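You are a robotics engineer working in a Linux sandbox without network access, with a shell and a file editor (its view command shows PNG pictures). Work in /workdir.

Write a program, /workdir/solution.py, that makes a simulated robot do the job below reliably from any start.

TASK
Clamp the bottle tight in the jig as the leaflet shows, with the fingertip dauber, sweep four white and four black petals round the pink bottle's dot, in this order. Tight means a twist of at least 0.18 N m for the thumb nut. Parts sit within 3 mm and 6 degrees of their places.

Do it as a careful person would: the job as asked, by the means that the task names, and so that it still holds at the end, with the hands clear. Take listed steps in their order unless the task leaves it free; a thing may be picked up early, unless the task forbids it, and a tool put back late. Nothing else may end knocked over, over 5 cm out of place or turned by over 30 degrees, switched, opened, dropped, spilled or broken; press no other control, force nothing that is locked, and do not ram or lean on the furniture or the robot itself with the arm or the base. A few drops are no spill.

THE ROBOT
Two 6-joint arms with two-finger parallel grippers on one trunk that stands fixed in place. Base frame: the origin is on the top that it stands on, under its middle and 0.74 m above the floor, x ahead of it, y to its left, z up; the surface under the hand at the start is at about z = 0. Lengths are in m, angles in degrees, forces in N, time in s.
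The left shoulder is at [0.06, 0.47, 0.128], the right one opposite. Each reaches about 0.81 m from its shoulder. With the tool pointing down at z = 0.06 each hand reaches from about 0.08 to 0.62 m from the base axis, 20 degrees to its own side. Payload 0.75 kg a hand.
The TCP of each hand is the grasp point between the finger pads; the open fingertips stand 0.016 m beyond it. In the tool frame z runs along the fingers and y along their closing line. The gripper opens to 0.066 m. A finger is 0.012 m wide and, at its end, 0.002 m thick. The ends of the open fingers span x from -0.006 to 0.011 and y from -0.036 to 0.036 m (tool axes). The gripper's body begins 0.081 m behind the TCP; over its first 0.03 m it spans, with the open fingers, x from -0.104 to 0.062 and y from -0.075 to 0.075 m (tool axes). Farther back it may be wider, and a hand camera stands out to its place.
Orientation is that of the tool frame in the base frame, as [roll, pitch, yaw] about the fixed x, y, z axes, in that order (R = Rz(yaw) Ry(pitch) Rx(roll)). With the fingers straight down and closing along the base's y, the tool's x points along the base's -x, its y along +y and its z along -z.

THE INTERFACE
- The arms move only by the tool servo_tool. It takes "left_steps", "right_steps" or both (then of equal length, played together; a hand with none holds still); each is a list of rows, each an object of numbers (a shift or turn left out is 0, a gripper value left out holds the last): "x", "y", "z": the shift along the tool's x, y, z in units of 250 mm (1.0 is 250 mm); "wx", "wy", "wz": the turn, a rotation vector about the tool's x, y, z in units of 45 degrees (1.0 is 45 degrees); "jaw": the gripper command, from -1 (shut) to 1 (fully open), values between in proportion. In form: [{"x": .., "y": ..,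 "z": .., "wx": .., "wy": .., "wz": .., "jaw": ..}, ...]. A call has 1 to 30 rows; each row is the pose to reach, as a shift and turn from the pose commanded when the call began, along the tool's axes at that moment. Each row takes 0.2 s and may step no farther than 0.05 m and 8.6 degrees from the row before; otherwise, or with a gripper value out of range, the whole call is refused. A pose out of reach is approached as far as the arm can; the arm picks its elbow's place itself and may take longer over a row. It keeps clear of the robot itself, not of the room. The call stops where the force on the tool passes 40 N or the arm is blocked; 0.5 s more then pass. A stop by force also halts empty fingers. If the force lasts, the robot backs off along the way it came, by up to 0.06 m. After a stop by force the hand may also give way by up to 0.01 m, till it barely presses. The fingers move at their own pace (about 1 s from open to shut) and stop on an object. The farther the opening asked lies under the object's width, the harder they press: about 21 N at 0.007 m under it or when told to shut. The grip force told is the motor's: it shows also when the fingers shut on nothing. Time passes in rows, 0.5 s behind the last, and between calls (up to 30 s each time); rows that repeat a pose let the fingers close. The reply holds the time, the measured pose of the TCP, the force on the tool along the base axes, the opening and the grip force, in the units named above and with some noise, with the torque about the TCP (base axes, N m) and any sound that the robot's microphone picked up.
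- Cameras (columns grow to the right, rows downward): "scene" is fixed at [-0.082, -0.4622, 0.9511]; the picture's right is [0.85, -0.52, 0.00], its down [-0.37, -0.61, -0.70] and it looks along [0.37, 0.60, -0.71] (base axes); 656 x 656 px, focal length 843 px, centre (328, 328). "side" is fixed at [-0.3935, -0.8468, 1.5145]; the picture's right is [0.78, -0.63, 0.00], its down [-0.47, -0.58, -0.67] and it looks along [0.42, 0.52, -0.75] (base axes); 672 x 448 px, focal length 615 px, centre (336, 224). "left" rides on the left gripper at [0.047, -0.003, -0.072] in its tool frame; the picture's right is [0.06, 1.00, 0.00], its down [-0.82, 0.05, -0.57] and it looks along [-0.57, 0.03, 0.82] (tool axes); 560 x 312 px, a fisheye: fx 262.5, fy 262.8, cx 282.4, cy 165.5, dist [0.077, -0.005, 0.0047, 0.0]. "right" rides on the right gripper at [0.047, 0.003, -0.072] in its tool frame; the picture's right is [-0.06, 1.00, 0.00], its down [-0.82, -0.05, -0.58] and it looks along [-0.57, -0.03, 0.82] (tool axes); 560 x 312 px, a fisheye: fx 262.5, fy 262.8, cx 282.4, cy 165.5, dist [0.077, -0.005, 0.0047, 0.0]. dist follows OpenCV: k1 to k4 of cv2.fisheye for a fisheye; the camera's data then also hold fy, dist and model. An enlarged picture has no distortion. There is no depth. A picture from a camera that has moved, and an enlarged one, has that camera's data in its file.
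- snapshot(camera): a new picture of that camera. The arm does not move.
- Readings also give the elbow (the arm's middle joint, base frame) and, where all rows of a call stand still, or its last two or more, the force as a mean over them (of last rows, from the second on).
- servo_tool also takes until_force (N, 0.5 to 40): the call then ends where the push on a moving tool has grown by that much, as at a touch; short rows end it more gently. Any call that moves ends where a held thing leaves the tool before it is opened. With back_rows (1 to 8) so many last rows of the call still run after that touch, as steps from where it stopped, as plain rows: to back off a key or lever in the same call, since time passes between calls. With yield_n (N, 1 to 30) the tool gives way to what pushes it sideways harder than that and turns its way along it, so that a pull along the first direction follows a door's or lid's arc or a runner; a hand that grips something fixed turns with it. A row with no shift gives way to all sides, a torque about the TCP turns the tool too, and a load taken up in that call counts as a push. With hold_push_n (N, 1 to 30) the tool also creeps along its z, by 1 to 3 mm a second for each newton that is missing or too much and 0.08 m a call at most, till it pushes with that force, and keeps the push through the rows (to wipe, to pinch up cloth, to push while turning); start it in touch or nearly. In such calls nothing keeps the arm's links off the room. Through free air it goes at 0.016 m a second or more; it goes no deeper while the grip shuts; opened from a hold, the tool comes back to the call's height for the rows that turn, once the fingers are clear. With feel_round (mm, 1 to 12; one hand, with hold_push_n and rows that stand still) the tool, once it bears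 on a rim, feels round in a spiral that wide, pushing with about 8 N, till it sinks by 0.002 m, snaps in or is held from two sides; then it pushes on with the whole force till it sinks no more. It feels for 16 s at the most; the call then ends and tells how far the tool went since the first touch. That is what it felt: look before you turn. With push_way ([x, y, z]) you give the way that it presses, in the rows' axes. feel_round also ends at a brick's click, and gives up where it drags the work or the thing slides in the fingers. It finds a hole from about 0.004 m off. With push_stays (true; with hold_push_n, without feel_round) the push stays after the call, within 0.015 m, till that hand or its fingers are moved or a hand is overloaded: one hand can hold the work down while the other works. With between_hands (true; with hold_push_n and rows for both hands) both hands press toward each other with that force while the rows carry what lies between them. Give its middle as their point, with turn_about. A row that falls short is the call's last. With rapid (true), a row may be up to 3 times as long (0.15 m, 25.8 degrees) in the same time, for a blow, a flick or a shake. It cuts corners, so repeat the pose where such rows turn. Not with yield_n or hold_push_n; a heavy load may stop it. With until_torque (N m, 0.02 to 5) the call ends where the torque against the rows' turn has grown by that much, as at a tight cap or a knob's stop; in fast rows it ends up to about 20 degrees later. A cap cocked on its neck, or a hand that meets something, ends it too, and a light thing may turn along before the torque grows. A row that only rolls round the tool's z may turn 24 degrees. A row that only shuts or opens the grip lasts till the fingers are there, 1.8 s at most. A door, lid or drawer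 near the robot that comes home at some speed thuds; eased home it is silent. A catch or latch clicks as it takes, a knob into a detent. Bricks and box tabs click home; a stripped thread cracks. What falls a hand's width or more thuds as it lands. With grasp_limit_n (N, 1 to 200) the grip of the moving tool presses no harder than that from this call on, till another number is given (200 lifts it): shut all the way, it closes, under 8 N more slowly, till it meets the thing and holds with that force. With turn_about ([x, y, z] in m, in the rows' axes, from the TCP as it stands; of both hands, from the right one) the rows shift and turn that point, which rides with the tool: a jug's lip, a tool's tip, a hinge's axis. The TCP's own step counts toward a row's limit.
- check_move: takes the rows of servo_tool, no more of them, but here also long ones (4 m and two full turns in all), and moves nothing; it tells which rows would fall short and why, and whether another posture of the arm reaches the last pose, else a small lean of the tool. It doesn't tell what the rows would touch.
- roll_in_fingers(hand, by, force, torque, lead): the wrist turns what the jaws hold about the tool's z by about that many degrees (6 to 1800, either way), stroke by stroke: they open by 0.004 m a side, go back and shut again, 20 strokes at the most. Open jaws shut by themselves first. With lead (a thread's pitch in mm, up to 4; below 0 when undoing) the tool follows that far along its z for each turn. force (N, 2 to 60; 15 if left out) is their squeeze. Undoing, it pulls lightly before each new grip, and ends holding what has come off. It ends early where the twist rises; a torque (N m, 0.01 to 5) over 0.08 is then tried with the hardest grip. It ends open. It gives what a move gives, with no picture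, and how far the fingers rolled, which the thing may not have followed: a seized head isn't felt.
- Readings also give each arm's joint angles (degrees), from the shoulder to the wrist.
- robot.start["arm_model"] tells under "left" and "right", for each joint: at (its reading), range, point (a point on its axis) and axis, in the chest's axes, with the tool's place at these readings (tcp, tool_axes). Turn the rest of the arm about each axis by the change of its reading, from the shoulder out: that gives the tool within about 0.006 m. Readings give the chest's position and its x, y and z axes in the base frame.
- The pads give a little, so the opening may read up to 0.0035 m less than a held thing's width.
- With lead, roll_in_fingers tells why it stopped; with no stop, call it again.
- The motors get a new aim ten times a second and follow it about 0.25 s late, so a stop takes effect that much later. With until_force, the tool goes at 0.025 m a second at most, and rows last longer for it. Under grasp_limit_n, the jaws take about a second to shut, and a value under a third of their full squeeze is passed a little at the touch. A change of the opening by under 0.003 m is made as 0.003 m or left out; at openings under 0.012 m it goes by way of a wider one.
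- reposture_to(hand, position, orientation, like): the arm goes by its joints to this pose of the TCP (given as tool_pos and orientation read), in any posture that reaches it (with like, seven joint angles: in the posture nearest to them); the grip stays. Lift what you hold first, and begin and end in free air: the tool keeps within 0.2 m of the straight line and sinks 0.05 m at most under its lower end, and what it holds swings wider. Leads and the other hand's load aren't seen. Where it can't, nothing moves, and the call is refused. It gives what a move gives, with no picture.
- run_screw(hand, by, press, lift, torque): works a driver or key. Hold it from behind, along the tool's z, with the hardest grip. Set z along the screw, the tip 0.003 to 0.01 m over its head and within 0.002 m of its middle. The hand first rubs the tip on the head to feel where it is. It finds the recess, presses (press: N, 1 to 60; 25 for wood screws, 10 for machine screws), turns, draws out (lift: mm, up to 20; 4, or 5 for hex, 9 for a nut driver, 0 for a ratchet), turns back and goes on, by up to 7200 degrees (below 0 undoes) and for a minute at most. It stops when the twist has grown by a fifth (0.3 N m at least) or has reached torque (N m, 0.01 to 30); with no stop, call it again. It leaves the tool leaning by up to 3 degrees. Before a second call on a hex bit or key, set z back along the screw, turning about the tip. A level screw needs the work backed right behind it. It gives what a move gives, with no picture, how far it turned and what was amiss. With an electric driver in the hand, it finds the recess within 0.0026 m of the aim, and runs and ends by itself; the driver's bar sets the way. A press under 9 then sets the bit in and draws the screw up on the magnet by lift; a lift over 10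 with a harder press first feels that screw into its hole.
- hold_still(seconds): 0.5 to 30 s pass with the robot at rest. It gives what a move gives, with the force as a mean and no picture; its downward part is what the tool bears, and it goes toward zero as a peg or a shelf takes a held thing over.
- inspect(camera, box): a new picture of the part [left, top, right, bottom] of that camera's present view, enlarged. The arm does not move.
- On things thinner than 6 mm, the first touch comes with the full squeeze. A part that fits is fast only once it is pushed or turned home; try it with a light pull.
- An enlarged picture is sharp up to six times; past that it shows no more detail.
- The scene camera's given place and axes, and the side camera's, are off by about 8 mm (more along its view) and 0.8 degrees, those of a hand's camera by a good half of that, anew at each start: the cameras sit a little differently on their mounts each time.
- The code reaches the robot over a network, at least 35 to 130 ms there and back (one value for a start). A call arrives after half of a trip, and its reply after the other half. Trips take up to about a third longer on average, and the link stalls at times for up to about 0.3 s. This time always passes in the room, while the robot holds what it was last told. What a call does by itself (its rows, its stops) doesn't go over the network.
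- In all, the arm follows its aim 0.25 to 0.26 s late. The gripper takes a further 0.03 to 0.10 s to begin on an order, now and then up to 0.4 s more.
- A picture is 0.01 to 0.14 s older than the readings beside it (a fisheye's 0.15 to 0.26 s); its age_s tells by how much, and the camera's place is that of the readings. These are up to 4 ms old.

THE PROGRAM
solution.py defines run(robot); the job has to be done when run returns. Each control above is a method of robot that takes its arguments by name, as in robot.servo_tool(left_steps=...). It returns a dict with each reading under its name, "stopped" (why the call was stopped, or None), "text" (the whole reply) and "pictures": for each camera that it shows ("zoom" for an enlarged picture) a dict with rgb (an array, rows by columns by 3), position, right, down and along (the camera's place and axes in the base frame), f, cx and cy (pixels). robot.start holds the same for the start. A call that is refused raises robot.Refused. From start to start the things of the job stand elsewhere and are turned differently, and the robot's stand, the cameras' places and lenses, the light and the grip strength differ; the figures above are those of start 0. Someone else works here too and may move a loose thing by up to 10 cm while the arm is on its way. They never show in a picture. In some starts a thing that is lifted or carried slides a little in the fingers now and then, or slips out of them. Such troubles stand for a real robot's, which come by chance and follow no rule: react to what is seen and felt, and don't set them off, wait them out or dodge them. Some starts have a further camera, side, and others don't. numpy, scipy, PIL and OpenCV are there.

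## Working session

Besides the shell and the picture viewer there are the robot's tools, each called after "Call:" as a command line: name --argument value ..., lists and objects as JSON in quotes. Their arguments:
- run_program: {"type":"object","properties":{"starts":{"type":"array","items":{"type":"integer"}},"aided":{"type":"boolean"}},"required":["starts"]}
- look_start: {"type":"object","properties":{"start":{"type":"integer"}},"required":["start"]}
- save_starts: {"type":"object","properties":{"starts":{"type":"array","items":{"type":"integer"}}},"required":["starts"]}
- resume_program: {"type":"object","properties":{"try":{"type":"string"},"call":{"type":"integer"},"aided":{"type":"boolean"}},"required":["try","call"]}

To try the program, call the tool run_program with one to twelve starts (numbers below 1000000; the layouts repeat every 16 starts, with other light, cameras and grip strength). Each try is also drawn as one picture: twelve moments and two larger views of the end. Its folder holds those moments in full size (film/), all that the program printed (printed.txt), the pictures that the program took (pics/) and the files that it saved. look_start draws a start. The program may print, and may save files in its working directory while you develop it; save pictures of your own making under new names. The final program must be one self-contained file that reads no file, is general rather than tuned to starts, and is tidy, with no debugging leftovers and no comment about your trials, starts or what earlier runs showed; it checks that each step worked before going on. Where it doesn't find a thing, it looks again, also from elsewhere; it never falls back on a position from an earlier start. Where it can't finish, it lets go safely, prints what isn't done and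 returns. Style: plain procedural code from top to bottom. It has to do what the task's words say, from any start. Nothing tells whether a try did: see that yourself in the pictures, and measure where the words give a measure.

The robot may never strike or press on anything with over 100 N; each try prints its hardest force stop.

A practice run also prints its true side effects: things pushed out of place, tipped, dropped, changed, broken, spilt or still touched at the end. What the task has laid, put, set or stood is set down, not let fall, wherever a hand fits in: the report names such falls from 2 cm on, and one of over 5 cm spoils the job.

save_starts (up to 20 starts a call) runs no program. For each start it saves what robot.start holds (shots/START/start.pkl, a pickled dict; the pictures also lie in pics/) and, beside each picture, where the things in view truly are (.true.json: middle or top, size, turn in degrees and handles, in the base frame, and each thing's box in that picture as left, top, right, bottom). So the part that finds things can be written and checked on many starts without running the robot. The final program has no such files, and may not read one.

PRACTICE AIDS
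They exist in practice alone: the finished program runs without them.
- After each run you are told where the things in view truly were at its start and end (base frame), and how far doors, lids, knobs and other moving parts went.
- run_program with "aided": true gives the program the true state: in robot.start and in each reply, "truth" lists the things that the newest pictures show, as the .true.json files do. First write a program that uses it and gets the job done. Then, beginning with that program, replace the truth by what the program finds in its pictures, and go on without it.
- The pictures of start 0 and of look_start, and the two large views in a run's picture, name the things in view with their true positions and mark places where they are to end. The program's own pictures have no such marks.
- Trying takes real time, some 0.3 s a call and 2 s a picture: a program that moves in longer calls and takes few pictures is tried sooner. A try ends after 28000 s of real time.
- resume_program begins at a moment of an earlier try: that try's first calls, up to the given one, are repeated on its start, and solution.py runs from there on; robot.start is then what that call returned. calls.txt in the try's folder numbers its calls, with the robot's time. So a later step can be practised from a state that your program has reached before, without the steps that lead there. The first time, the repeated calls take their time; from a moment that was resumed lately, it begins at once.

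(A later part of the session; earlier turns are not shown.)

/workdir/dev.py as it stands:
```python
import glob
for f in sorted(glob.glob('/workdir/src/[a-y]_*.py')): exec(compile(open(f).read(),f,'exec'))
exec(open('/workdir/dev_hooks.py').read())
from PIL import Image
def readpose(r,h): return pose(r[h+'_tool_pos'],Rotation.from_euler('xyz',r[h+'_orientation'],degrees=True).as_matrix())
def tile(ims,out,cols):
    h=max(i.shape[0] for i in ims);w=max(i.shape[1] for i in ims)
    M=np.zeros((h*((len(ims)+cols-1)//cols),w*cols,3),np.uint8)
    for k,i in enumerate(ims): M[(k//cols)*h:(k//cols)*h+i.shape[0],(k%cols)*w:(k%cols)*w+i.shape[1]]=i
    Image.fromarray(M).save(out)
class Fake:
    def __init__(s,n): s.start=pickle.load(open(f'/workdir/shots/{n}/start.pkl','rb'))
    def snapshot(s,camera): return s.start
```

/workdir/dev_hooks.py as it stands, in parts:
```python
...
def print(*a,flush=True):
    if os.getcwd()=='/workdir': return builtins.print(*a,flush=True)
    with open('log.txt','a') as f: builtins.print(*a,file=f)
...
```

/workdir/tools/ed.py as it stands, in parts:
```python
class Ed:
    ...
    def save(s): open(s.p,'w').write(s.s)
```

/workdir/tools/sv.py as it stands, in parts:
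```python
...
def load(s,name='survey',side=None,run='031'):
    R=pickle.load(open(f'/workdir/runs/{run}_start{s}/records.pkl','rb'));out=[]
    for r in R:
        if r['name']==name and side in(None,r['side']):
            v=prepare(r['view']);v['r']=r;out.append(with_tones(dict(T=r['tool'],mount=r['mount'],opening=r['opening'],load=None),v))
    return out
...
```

View /tmp/m.png

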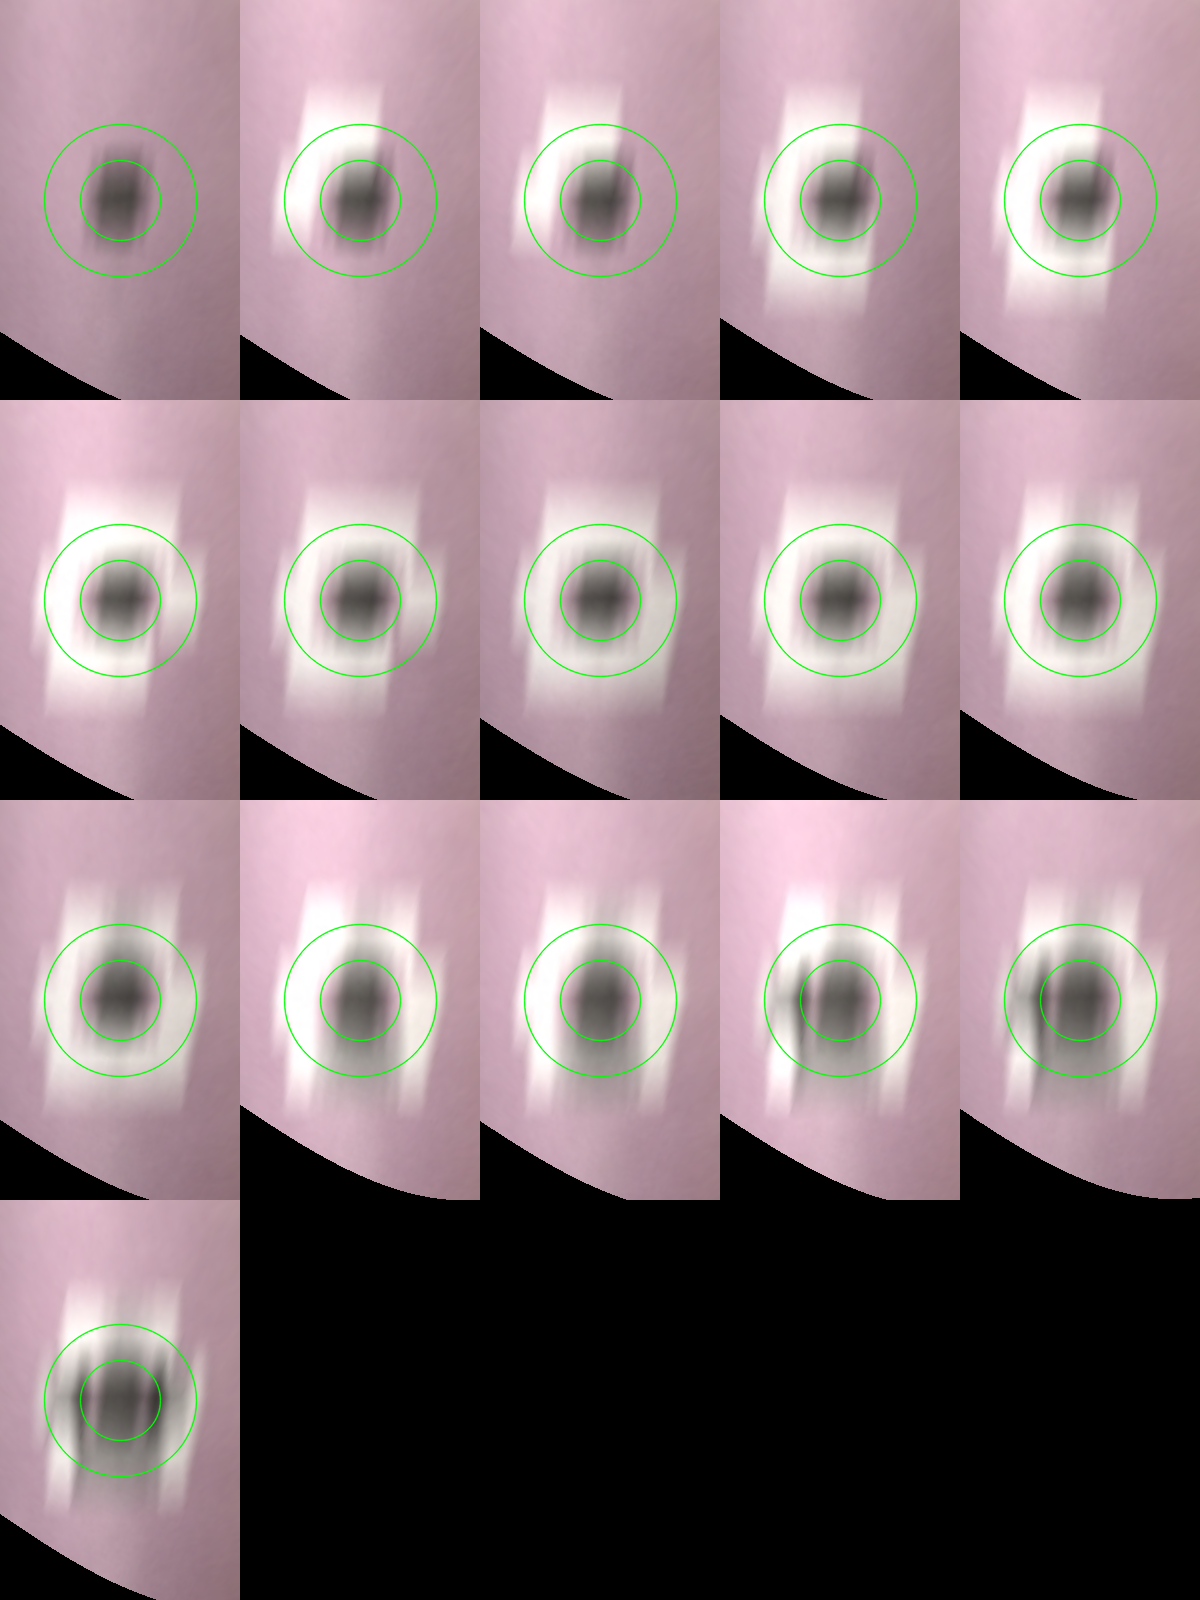

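View /workdir/runs/033_start0/film.png

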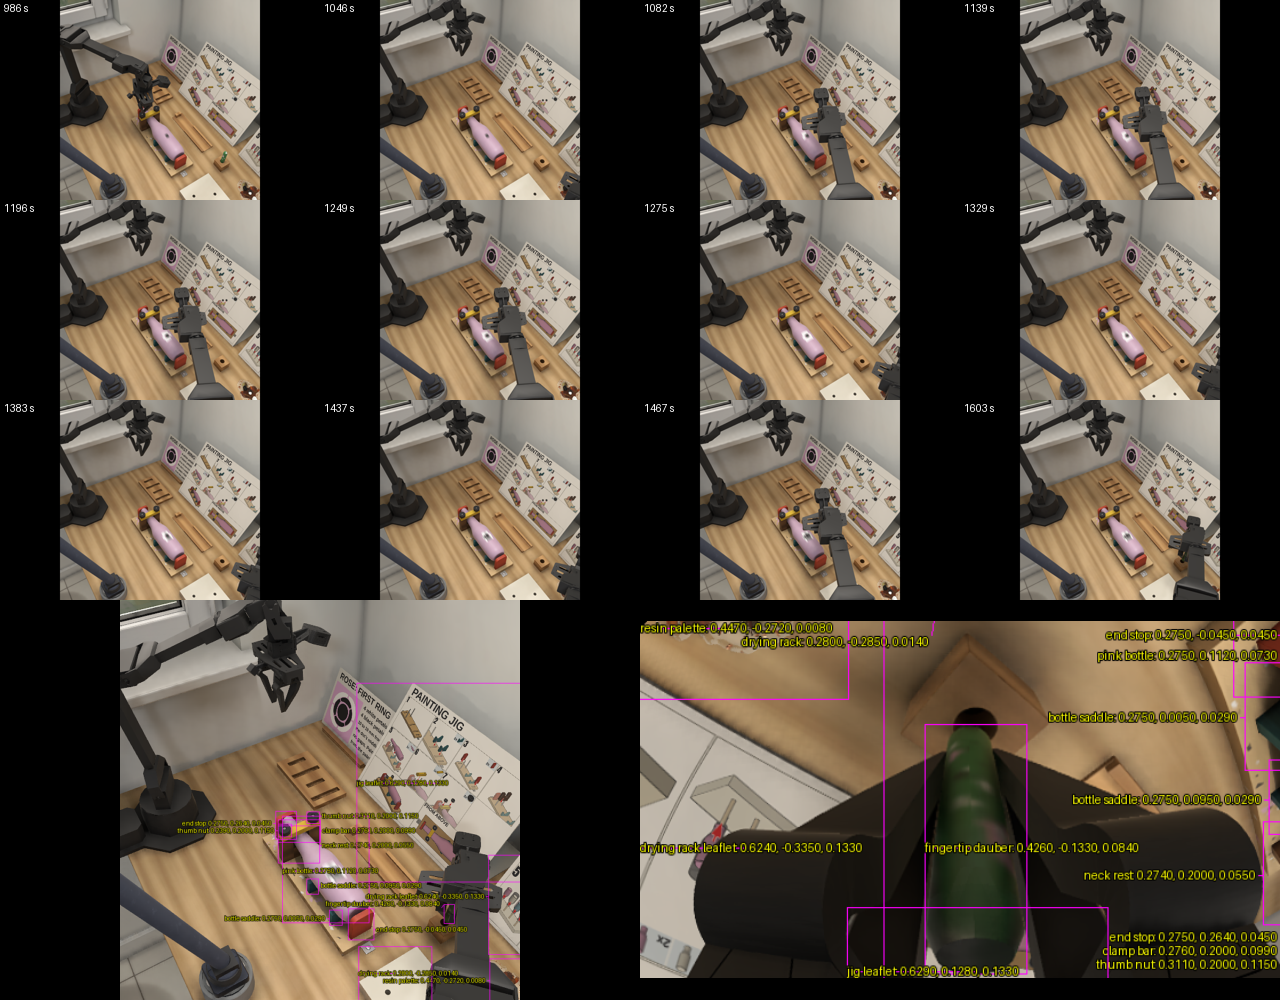

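```bash
cd /workdir; ls pics | head -50; ls runs | head -60; ls runs/033_start0/pics | tail -40 | grep png | tr '\n' ' '; python3 - <<'E'
exec(open('/workdir/dev.py').read())
R=pickle.load(open('/workdir/runs/033_start0/records.pkl','rb'))
r=[r for r in R if r['name']=='z'][0]
print(r['view']['rgb'].shape)
Image.fromarray(r['view']['rgb']).save('/tmp/m.png')
E
find runs -name "*zoom*.png" | head -80
```

```text
001_start0
003_start0
004_start0
004_start3
004_start5
005_start0
005_start1
006_start0
006_start1
007_start0
007_start2
008_start0
008_start2
009_start0
009_start7
010_start0
011_start0
012_start0
013_start0
014_start0
015_start0
016_start0
017_start0
018_start0
019_start0
020_start0
021_start0
022_start0
023_start0
023_start1
024_start0
025_start0
026_start0
027_start0
028_start0
029_start0
030_start0
031_start10
031_start11
031_start12
031_start13
031_start14
031_start2
031_start3
031_start4
031_start5
031_start6
031_start8
031_start9
032_start0
033_start0
794_right.png 795_scene.png 797_right.png 815_scene.png 817_right.png 848_right.png 849_scene.png 851_right.png 867_scene.png 869_right.png 897_right.png 898_scene.png 900_right.png 923_scene.png 925_right.png 951_right.png 952_scene.png 954_right.png 973_scene.png 975_right.png (560, 560, 3)
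runs/023_start0/pics/009_zoom.png
runs/023_start0/pics/042_zoom.png
runs/023_start0/pics/046_zoom.png
runs/023_start0/pics/039_zoom.png
runs/023_start0/pics/006_zoom.png
runs/023_start0/pics/013_zoom.png
runs/004_start3/pics/011_zoom.png
runs/004_start3/pics/004_zoom.png
runs/004_start3/pics/008_zoom.png
runs/004_start3/pics/023_zoom.png
runs/004_start3/pics/022_zoom.png
runs/004_start3/pics/018_zoom.png
runs/004_start3/pics/029_zoom.png
runs/004_start3/pics/126_zoom.png
runs/004_start3/pics/030_zoom.png
runs/004_start3/pics/129_zoom.png
runs/004_start3/pics/025_zoom.png
runs/004_start3/pics/132_zoom.png
runs/004_start3/pics/026_zoom.png
runs/004_start3/pics/015_zoom.png
runs/026_start0/pics/716_zoom.png
runs/026_start0/pics/798_zoom.png
runs/026_start0/pics/749_zoom.png
runs/008_start0/pics/011_zoom.png
runs/008_start0/pics/087_zoom.png
runs/008_start0/pics/080_zoom.png
runs/008_start0/pics/104_zoom.png
runs/008_start0/pics/142_zoom.png
runs/008_start0/pics/083_zoom.png
runs/008_start0/pics/004_zoom.png
runs/008_start0/pics/008_zoom.png
runs/008_start0/pics/152_zoom.png
runs/008_start0/pics/188_zoom.png
runs/008_start0/pics/201_zoom.png
runs/008_start0/pics/090_zoom.png
runs/008_start0/pics/145_zoom.png
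runs/008_start0/pics/052_zoom.png
runs/008_start0/pics/167_zoom.png
runs/008_start0/pics/097_zoom.png
runs/008_start0/pics/062_zoom.png
runs/008_start0/pics/073_zoom.png
runs/008_start0/pics/135_zoom.png
runs/008_start0/pics/045_zoom.png
runs/008_start0/pics/108_zoom.png
runs/008_start0/pics/192_zoom.png
runs/008_start0/pics/118_zoom.png
runs/008_start0/pics/121_zoom.png
runs/008_start0/pics/069_zoom.png
runs/008_start0/pics/055_zoom.png
runs/008_start0/pics/059_zoom.png
runs/008_start0/pics/111_zoom.png
runs/008_start0/pics/094_zoom.png
runs/008_start0/pics/125_zoom.png
runs/008_start0/pics/128_zoom.png
runs/008_start0/pics/048_zoom.png
runs/008_start0/pics/041_zoom.png
runs/008_start0/pics/164_zoom.png
runs/008_start0/pics/100_zoom.png
runs/008_start0/pics/030_zoom.png
runs/008_start0/pics/138_zoom.png
runs/008_start0/pics/155_zoom.png
runs/008_start0/pics/038_zoom.png
runs/008_start0/pics/161_zoom.png
runs/008_start0/pics/076_zoom.png
runs/008_start0/pics/195_zoom.png
runs/008_start0/pics/114_zoom.png
runs/008_start0/pics/066_zoom.png
runs/008_start0/pics/132_zoom.png
runs/008_start0/pics/185_zoom.png
runs/008_start0/pics/205_zoom.png
runs/008_start0/pics/034_zoom.png
runs/008_start0/pics/198_zoom.png
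runs/008_start0/pics/149_zoom.png
runs/031_start9/pics/062_zoom.png
runs/031_start9/pics/045_zoom.png
runs/031_start9/pics/009_zoom.png
runs/031_start9/pics/055_zoom.png
runs/031_start9/pics/048_zoom.png
runs/031_start9/pics/006_zoom.png
runs/031_start9/pics/058_zoom.png
```

View /tmp/m.png

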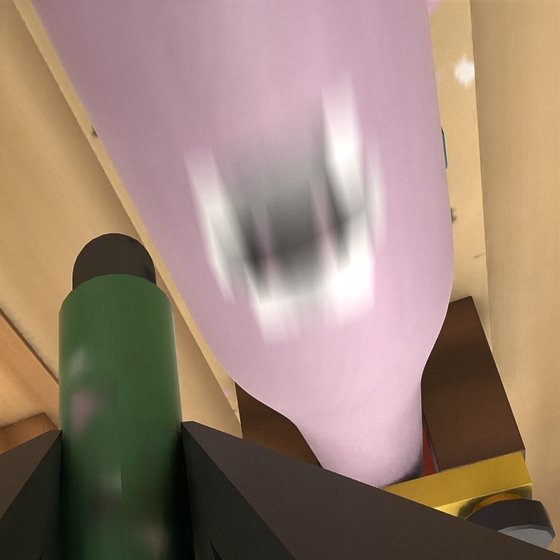

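```bash
cd /workdir; ls runs/001_start0/pics runs/003_start0/pics | grep png | tr '\n' ' '; ls runs/001_start0 runs/003_start0; cat mont.py; for r in 024 025 026 027 028 029 030; do echo; echo $r; ls runs/${r}_start0/pics | grep zoom.png | tr '\n' ' '; done
```

```text
000_left.png 000_right.png 000_scene.png 000_side.png 001_zoom.png 002_zoom.png 003_zoom.png 004_zoom.png 005_zoom.png 006_zoom.png 007_zoom.png 008_zoom.png 009_zoom.png 010_zoom.png 011_zoom.png 012_zoom.png 013_zoom.png 014_zoom.png 015_zoom.png 000_left.png 000_right.png 000_scene.png 000_side.png 007_left.png 012_left.png 016_left.png 021_left.png 026_left.png 031_left.png 036_left.png 041_left.png 046_left.png 107_right.png 112_right.png 116_right.png 121_right.png 125_right.png runs/001_start0:
calls.txt
film
film.png
pics
printed.txt
solution.py
z00.png
z01.png
z02.png
z03.png
z04.png
z05.png
z06.png
z07.png
z08.png
z09.png
z10.png
z11.png
z12.png
z13.png
z14.png

runs/003_start0:
calls.txt
film
film.png
log.pkl
pics
printed.txt
solution.py
import sys
from PIL import Image
def mont(files,out,cols,scale=1.0):
    ims=[Image.open(f).convert('RGB') for f in files]
    ims=[i.resize((int(i.width*scale),int(i.height*scale)),Image.LANCZOS) for i in ims]
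    w=max(i.width for i in ims);h=max(i.height for i in ims)
    rows=(len(ims)+cols-1)//cols
    M=Image.new('RGB',(w*cols,h*rows))
    for k,i in enumerate(ims): M.paste(i,((k%cols)*w,(k//cols)*h))
    M.save(out)
if __name__=='__main__':
    mont(sys.argv[4:],sys.argv[1],int(sys.argv[2]),float(sys.argv[3]))

024
668_zoom.png 671_zoom.png 674_zoom.png 677_zoom.png 681_zoom.png 
025
681_zoom.png 689_zoom.png 699_zoom.png 702_zoom.png 705_zoom.png 730_zoom.png 
026
716_zoom.png 749_zoom.png 798_zoom.png 
027

028
1015_zoom.png 1018_zoom.png 678_zoom.png 681_zoom.png 735_zoom.png 738_zoom.png 793_zoom.png 796_zoom.png 846_zoom.png 849_zoom.png 910_zoom.png 913_zoom.png 959_zoom.png 962_zoom.png 
029
1073_zoom.png 1136_zoom.png 679_zoom.png 819_zoom.png 878_zoom.png 931_zoom.png 998_zoom.png 
030
680_zoom.png 854_zoom.png 922_zoom.png 
```

```bash
cd /workdir; python3 mont.py /tmp/m.png 5 0.45 runs/001_start0/z*.png
```

```text
(no output)
```

View /tmp/m.png

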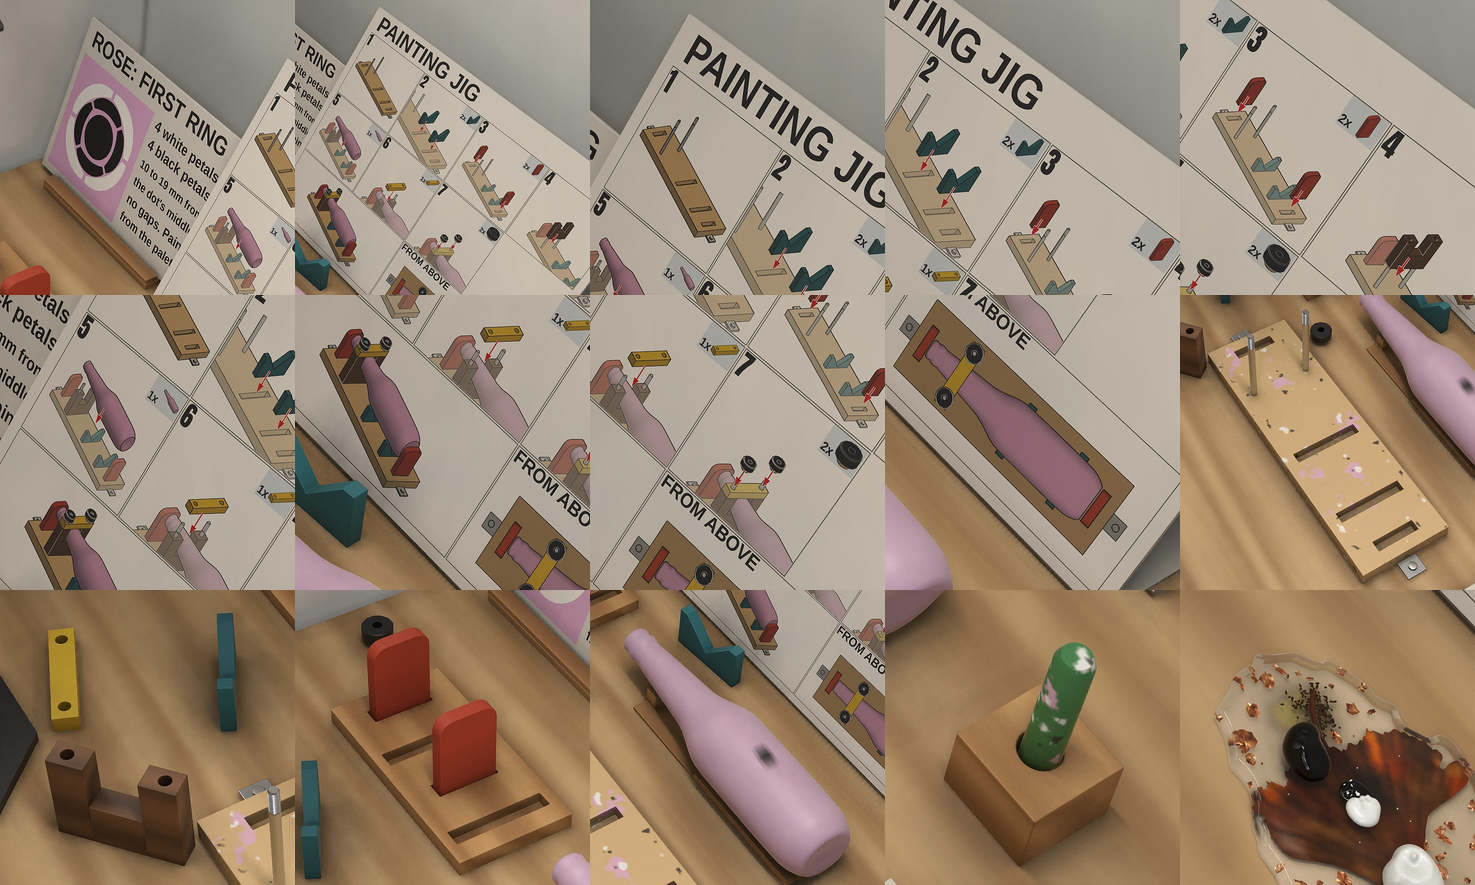

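View /workdir/runs/001_start0/z00.png

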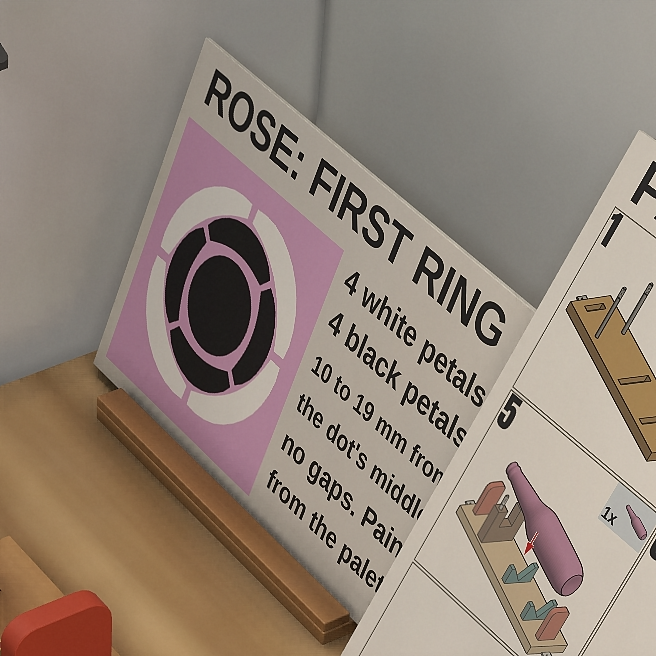

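```bash
cd /workdir; python3 mont.py /tmp/m.png 4 0.6 runs/028_start0/pics/{678,735,793,846,910,959,1015}_zoom.png runs/029_start0/pics/{819,878,931,998,1073,1136}_zoom.png runs/030_start0/pics/{854,922}_zoom.png; for r in 028 029 030; do echo $r; tail -32 runs/${r}_start0/solution.py | grep -v "^ *#" | cut -c1-220; done
```

```text
028
        travel(arm,room,T); record('survey',arm,snapshot(arm))
def where(room,T): return gap(room['jig']['pose'],T)
def truth(robot,name,camera='side'):
    if 'truth' not in robot.start: return
    p=robot.snapshot(camera=camera if camera in robot.start['pictures'] else 'scene');print('   TRUTH',[(t['centre'],t['yaw'],t['tilt']) for t in p['truth'] if name in t['name'] and (name!='nut' or t['centre'][2]>.02)])
LOG=[]
def run(robot):
    global PRESS,DRAG
    robot=Counter(robot)
    st=load_state('/workdir/runs/023_start0/state_paint.pkl',robot);arm,room=st['right'],st['room'];J=room['jig']['pose'];F=J@inv(TRUE_JIG)
    try:
        dauber={**placed(DAUBER['shape'],F@shift(.432,-.125,.004)),'kind':DAUBER};holder={**placed(holder_shape(),F@shift(.432,-.125)),'kind':kind('block',holder_shape(),45,())}
        room['parts']+=[dauber,holder]
        take_dauber(arm,room,dauber,holder);sight_load(arm,room,snapshot(arm))
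        dot=F@shift(.275,.056,.1088)@turn('z',90);D=dot[:3,3]
        def look():
            for back in((0.03,0.03,0.04),(-0.0,-0.035,0.035)):
                travel(arm,room,facing(arm,D)@shift(*back)@inv(arm['grip']))
                v=snapshot(arm);sight_jig(arm,room,v);sight_load(arm,room,v);record('w',arm,v,dot=dot,grip=arm['grip']);record('z',arm,enlarged(arm,v,np.array([D+.025,D-.025,D+[.025,-.025,0],D+[-.025,.025,0]]),0),dot=dot
        look()
        for blob,a0,a1,p,rad in(((.4372,-.3039),-95,5,1.5,.016),((.4372,-.3039),95,-5,2.5,.016),((.4372,-.3039),185,85,2,.016),((.4372,-.3039),175,275,2,.016),((.4386,-.2526),-50,50,2,.013),((.4386,-.2526),140,40,2,.013)
            W=carry(F,[*blob,.021]);PRESS=2*MM
            travel(arm,room,facing(arm,W)@shift(.016,0,.02)@inv(arm['grip']))
            t=touch_down(arm,W);print('dip',(ball(arm)-W)/MM,t['lead']/MM,arm['reply']['t']);truth(robot,'dauber')
            glide(arm,shift(z=.03)@hand_pose(arm),15)
            travel(arm,room,facing(arm,D)@shift(.02,0,.03)@inv(arm['grip']))
            v=snapshot(arm);sight_jig(arm,room,v);sight_load(arm,room,v)
            PRESS=p*MM;DRAG=3*PRESS
            sweep(arm,dot,rad,a0,a1)
            look()
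    except Failed as e: print('FAILED',e)
    finally: dump();pickle.dump((LOG,{k:v for k,v in arm.items() if k not in('robot','reply')}),open('data.pkl','wb'))
029
    if 'truth' not in robot.start: return
    p=robot.snapshot(camera=camera if camera in robot.start['pictures'] else 'scene');print('   TRUTH',[(t['centre'],t['yaw'],t['tilt']) for t in p['truth'] if name in t['name'] and (name!='nut' or t['centre'][2]>.02)])
LOG=[]
def run(robot):
    global PRESS,DRAG
    robot=Counter(robot)
    st=load_state('/workdir/runs/023_start0/state_paint.pkl',robot);arm,room=st['right'],st['room'];J=room['jig']['pose'];F=J@inv(TRUE_JIG)
    try:
        dauber={**placed(DAUBER['shape'],F@shift(.432,-.125,.004)),'kind':DAUBER};holder={**placed(holder_shape(),F@shift(.432,-.125)),'kind':kind('block',holder_shape(),45,())}
        room['parts']+=[dauber,holder]
        take_dauber(arm,room,dauber,holder);sight_load(arm,room,snapshot(arm))
        dot=F@shift(.275,.056,.1088)@turn('z',90);D=dot[:3,3]
        def look():
            for back in((0.035,0.0,0.03),):
                travel(arm,room,facing(arm,D)@shift(*back)@inv(arm['grip']))
                v=snapshot(arm);sight_jig(arm,room,v);sight_load(arm,room,v);record('w',arm,v,dot=dot,grip=arm['grip']);record('z',arm,enlarged(arm,v,np.array([D+.025,D-.025,D+[.025,-.025,0],D+[-.025,.025,0]]),0),dot=dot
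        look()
        W,B=(.4372,-.3039),(.4386,-.2526)
        for a0,a1 in((-5,95),(185,85)):
            travel(arm,room,facing(arm,D)@shift(.02,0,.03)@inv(arm['grip']))
            sweep(arm,shift(z=.008)@dot,.016,a0,a1,True)
        for blob,a0,a1,rad in((W,-5,95,.016),(W,185,85,.016),(W,5,-95,.016),(W,175,275,.016),(B,-50,50,.013),(B,140,40,.013)):
            W=carry(F,[*blob,.021])
            travel(arm,room,facing(arm,W)@shift(.008,0,.02)@inv(arm['grip']))
            t=touch_down(arm,W,2.5);print('dip',(ball(arm)-W)/MM,t['lead']/MM,arm['reply']['t']);truth(robot,'dauber')
            glide(arm,shift(z=.03)@hand_pose(arm),15)
            travel(arm,room,facing(arm,D)@shift(.02,0,.03)@inv(arm['grip']))
            v=snapshot(arm);sight_jig(arm,room,v);sight_load(arm,room,v)
            sweep(arm,dot,rad,a0,a1)
            look()
    except Failed as e: print('FAILED',e)
    finally: dump();pickle.dump((LOG,{k:v for k,v in arm.items() if k not in('robot','reply')}),open('data.pkl','wb'))
030
LOG=[]
def run(robot):
    global PRESS,DRAG
    robot=Counter(robot)
    st=load_state('/workdir/runs/023_start0/state_paint.pkl',robot);arm,room=st['right'],st['room'];J=room['jig']['pose'];F=J@inv(TRUE_JIG)
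    try:
        dauber={**placed(DAUBER['shape'],F@shift(.432,-.125,.004)),'kind':DAUBER};holder={**placed(holder_shape(),F@shift(.432,-.125)),'kind':kind('block',holder_shape(),45,())}
        room['parts']+=[dauber,holder]
        take_dauber(arm,room,dauber,holder);sight_load(arm,room,snapshot(arm))
        dot=F@shift(.275,.056,.1088)@turn('z',90);D=dot[:3,3]
        def look():
            for back in((0.04,0.04,0.05),):
                travel(arm,room,facing(arm,D)@shift(*back)@inv(arm['grip']))
                v=snapshot(arm);sight_jig(arm,room,v);sight_load(arm,room,v);record('w',arm,v,dot=dot,grip=arm['grip']);record('z',arm,enlarged(arm,v,np.array([D+.045,D-.045,D+[.045,-.045,0],D+[-.045,.045,0]]),0),dot=dot
        look()
        W,B=(.4372,-.3039,.021),(.4386,-.2526,.019)
        for a0,a1 in((-5,95),(185,85),(5,-95),(175,275)):
            travel(arm,room,facing(arm,D)@shift(.02,0,.03)@inv(arm['grip']))
            sweep(arm,dot,.016,a0,a1)
        for blob,a0,a1,line,p in((B,-140,120,.013,2),(B,-140,120,-.013,4),(B,-140,-50,0,1.3),(None,50,130,0,2)):
            if blob:
                PRESS=2*MM;W=carry(F,blob)
                travel(arm,room,facing(arm,W)@shift(.008,0,.02)@inv(arm['grip']))
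                t=touch_down(arm,W,4*MM);print('dip',(ball(arm)-W)/MM,arm['reply']['t']);truth(robot,'dauber')
                glide(arm,shift(z=.03)@hand_pose(arm),15)
            travel(arm,room,facing(arm,D)@shift(.02,0,.03)@inv(arm['grip']))
            v=snapshot(arm);sight_jig(arm,room,v);sight_load(arm,room,v)
            PRESS=p*MM
            sweep(arm,dot,.016,a0,a1,line)
            look()
    except Failed as e: print('FAILED',e)
    finally: dump();pickle.dump((LOG,{k:v for k,v in arm.items() if k not in('robot','reply')}),open('data.pkl','wb'))
```

View /tmp/m.png

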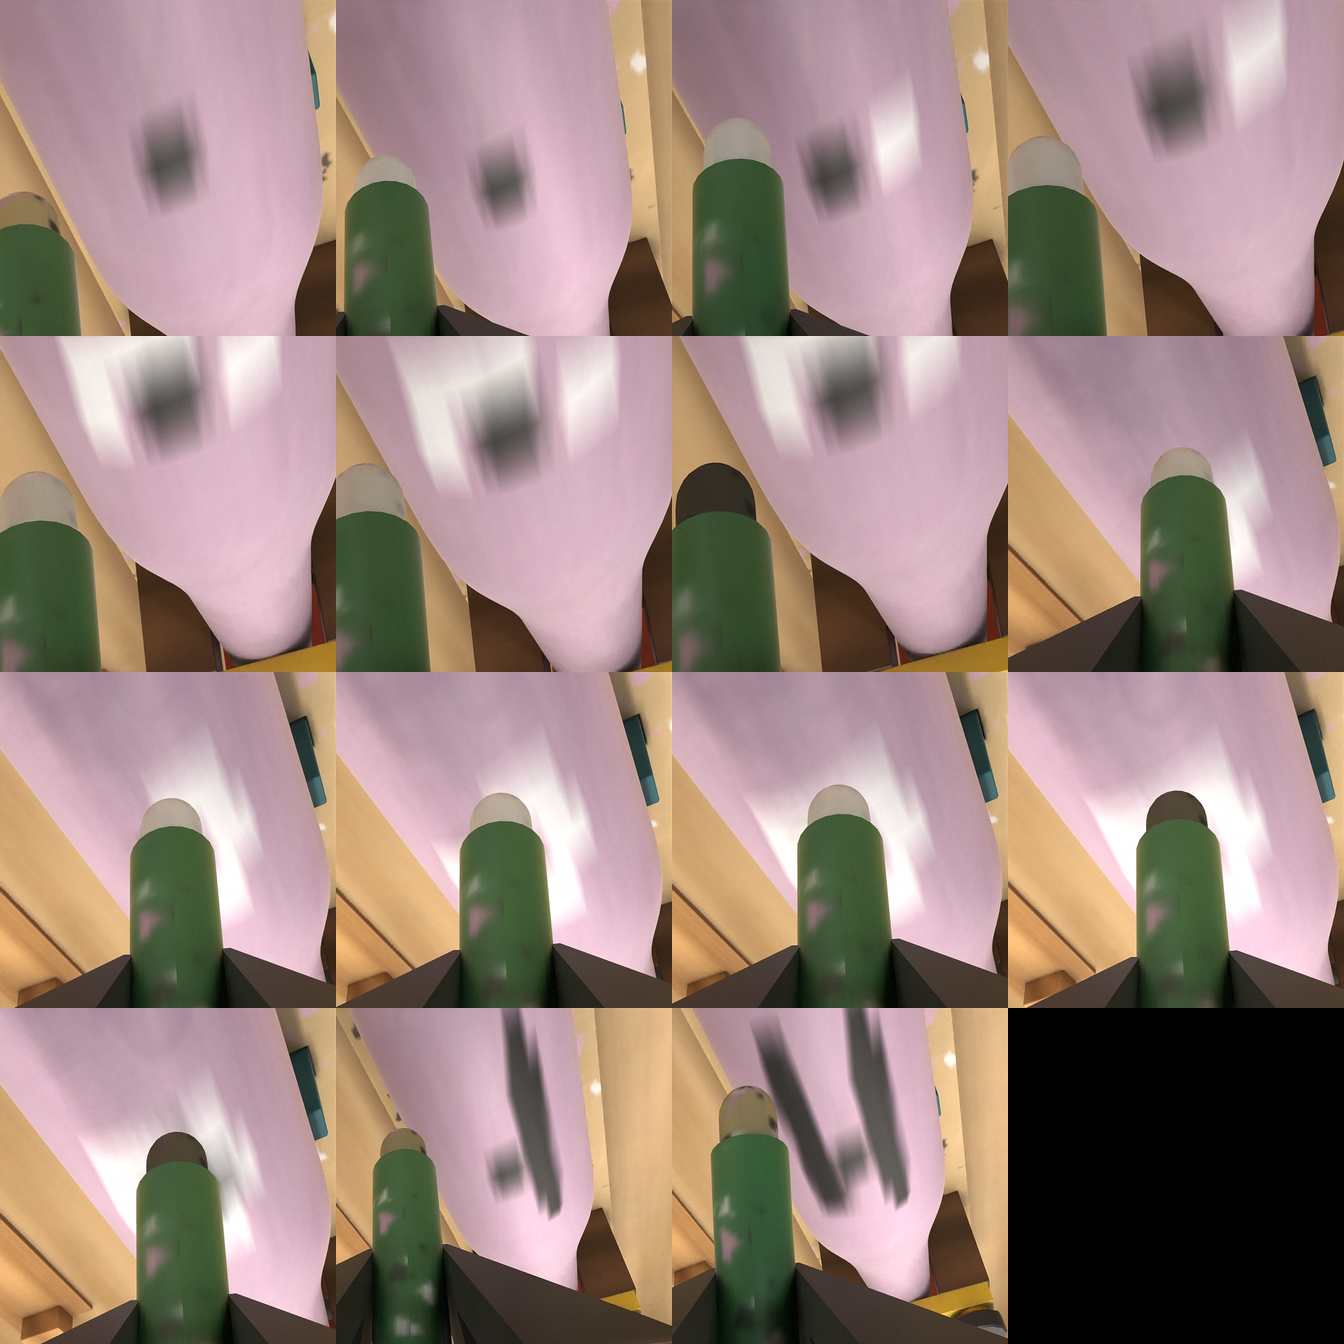

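```bash
cd /workdir; awk '/^=====/{printf "\n%s\n",$0} /^  r /{printf "%s/%s/%s ",$2,$4,$6} /^   down/{printf "D "}' runs/033_start0/log.txt; echo; grep -n "load match" runs/033_start0/log.txt | tail -42 | cut -c1-100; python3 mont.py /tmp/m.png 2 0.7 runs/033_start0/k06[0134]*.jpg runs/033_start0/k09[01]*.jpg
```

```text
===== white -5 1023.3
D D D D D D D 16.1/1/0.3 16.5/6/-0.0 16.2/13/0.3 15.8/21/0.0 16.8/26/0.3 16.1/32/-0.2 16.2/42/-0.4 16.0/49/-0.3 15.5/55/-0.3 15.9/61/-0.5 16.5/66/-0.3 17.4/79/-1.0 17.3/82/-1.0 16.8/88/-1.0 17.0/93/-1.2 
===== white 185 1081.0
D D D D D D D D D 15.2/186/-0.8 15.3/181/-0.9 15.7/174/-1.0 16.1/173/-0.9 15.5/163/-0.6 16.3/149/-1.2 16.0/143/-1.2 15.9/134/-1.0 15.8/129/-1.0 18.2/114/-1.2 17.4/106/-1.1 16.1/98/-1.0 16.5/90/-1.0 17.5/84/-1.1 
===== white 5 1138.1
D D D D D D D D 17.5/2/-0.1 16.8/-10/0.2 17.6/-13/0.2 17.7/-14/0.3 16.2/-32/-0.2 15.8/-40/-0.1 16.6/-45/0.3 16.6/-51/0.3 16.0/-56/0.3 17.6/-66/1.2 16.3/-77/-0.2 16.3/-80/-0.1 16.2/-87/-0.2 16.1/-95/-0.2 
===== white 175 1195.0
D D D D D D D D 17.3/195/-0.4 15.5/206/-0.3 16.0/215/-0.3 16.6/224/-0.2 15.8/234/-0.2 15.6/241/-0.2 16.2/249/-0.3 17.2/256/-0.0 16.8/263/-0.3 16.5/270/-0.3 16.6/279/-0.1 
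===== black -50 1248.1
D D D D D D D D D D D D D 12.8/-38/-0.1 12.7/-35/-0.4 12.4/-29/-0.1 12.6/-25/0.1 13.9/-13/-0.1 12.6/2/-0.5 12.5/13/-0.1 13.6/23/-0.1 11.7/36/-0.3 13.1/47/-0.3 
===== black 130 1304.5
D D D D D D D D D 11.7/138/-0.7 11.9/144/-0.6 11.8/144/-0.7 11.8/144/-0.6 12.2/153/-0.7 12.5/156/-0.7 14.1/180/-1.0 13.6/191/-0.4 12.1/198/-0.6 13.4/213/-0.6 13.0/221/-0.3 12.3/227/-0.5 12.5/234/-0.4 
===== black 140 1360.1
D D D D D D D D D 12.0/135/-0.7 11.2/126/-0.5 11.3/123/-0.7 11.6/116/-0.5 11.7/112/-0.8 12.1/104/-0.6 13.9/89/-0.4 14.4/78/-0.3 13.8/69/-0.5 13.3/58/-0.5 13.0/49/-0.4 13.2/42/-0.7 
===== black 220 1413.6
D D D D D D D D D 12.2/234/-0.3 12.3/244/-0.6 12.9/256/-0.3 13.1/270/-0.0 12.8/277/-0.2 12.6/287/-0.3 12.8/299/-0.2 12.3/309/-0.4 12.4/321/-0.4 
177:load match 0.94 of 136 [-0.01 -0.04  0.08 -0.02  0.11 -0.  ]
179:load match 0.94 of 135 [-0. -0. -0. -0.  0. -0.]
191:load match 0.94 of 136 [ 0.12  0.02 -0.02  0.01 -0.21  0.  ]
193:load match 0.94 of 136 [ 0.01 -0.    0.01 -0.   -0.01  0.  ]
214:load match 0.96 of 135 [ 0.13  0.05 -0.04  0.07 -0.4   0.  ]
216:load match 0.96 of 135 [ 0.02  0.    0.01  0.   -0.02  0.  ]
223:load match 0.95 of 134 [-0.   -0.05  0.04 -0.03  0.1   0.  ]
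225:load match 0.95 of 134 [-0.01 -0.    0.   -0.01  0.03  0.  ]
243:load match 0.96 of 136 [ 0.15 -0.02 -0.13 -0.02 -0.21  0.  ]
245:load match 0.95 of 136 [ 0.04 -0.    0.04  0.   -0.04 -0.  ]
264:load match 0.96 of 136 [-0.02  0.04  0.01  0.04  0.03  0.  ]
266:load match 0.96 of 136 [-0.01  0.   -0.01  0.    0.01  0.  ]
273:load match 0.96 of 135 [ 0.   -0.02  0.1  -0.01  0.12  0.  ]
275:load match 0.96 of 135 [ 0.01 -0.    0.01 -0.    0.    0.  ]
289:load match 0.96 of 136 [ 0.06 -0.02 -0.08 -0.02 -0.18  0.  ]
291:load match 0.96 of 136 [ 0.   -0.   -0.   -0.   -0.01  0.  ]
313:load match 0.96 of 137 [-0.04 -0.03 -0.   -0.06  0.1   0.  ]
315:load match 0.96 of 137 [-0.01 -0.   -0.01 -0.    0.01  0.  ]
322:load match 0.97 of 137 [-0.05 -0.    0.02 -0.    0.2   0.  ]
324:load match 0.97 of 137 [-0.01 -0.   -0.   -0.    0.02  0.  ]
338:load match 0.95 of 136 [ 0.1  -0.01 -0.07  0.   -0.35  0.  ]
340:load match 0.95 of 136 [ 0.01 -0.    0.01 -0.   -0.01  0.  ]
362:load match 0.96 of 135 [ 0.46  0.01 -0.07 -0.01 -0.72  0.  ]
364:load match 0.96 of 135 [ 0.05 -0.    0.03 -0.   -0.06 -0.  ]
371:load match 0.98 of 137 [ 0.12 -0.02  0.17 -0.01 -0.02  0.  ]
373:load match 0.98 of 137 [ 0.01 -0.    0.01 -0.   -0.01  0.  ]
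387:load match 0.95 of 135 [-0.09 -0.02 -0.19 -0.01  0.04  0.  ]
389:load match 0.95 of 135 [-0.01 -0.   -0.01 -0.    0.01  0.  ]
407:load match 0.96 of 136 [ 0.12  0.09  0.06  0.09 -0.08  0.  ]
409:load match 0.96 of 135 [ 0.    0.   -0.    0.   -0.01  0.  ]
415:load match 0.96 of 136 [ 0.3  -0.01 -0.9   0.01 -0.41  0.  ]
421:load match 0.97 of 136 [-0.01  0.03  0.01  0.02  0.07  0.  ]
430:load match 0.83 of 104 [ 0.76  0.62 -0.29  0.37 -4.7  -0.  ]
436:load match 0.96 of 139 [ 3.56 -0.7   0.41 -0.51 -0.35  0.  ]
442:load match 0.97 of 138 [ 0.44 -0.04  0.26 -0.03 -0.45 -0.  ]
451:load match 1.00 of 105 [ 2.09  0.17  2.49  0.26 -2.07  0.  ]
457:load match 0.90 of 142 [-4.9  -0.06  0.94 -0.14  8.61 -0.  ]
463:load match 0.98 of 139 [-2.19 -0.02 -0.17 -0.    1.81  0.  ]
472:load match 1.00 of 106 [ 0.59 -0.07  2.28 -0.12 -0.1  -0.  ]
478:load match 0.64 of 144 [-2.23 -0.43  0.04 -0.27  7.48  0.  ]
484:load match 0.83 of 131 [-7.56  0.58  1.24  0.66  7.18 -0.  ]
493:load match 0.92 of 98 [ 0.75  0.09  5.71 -0.23  5.22  0.  ]
```

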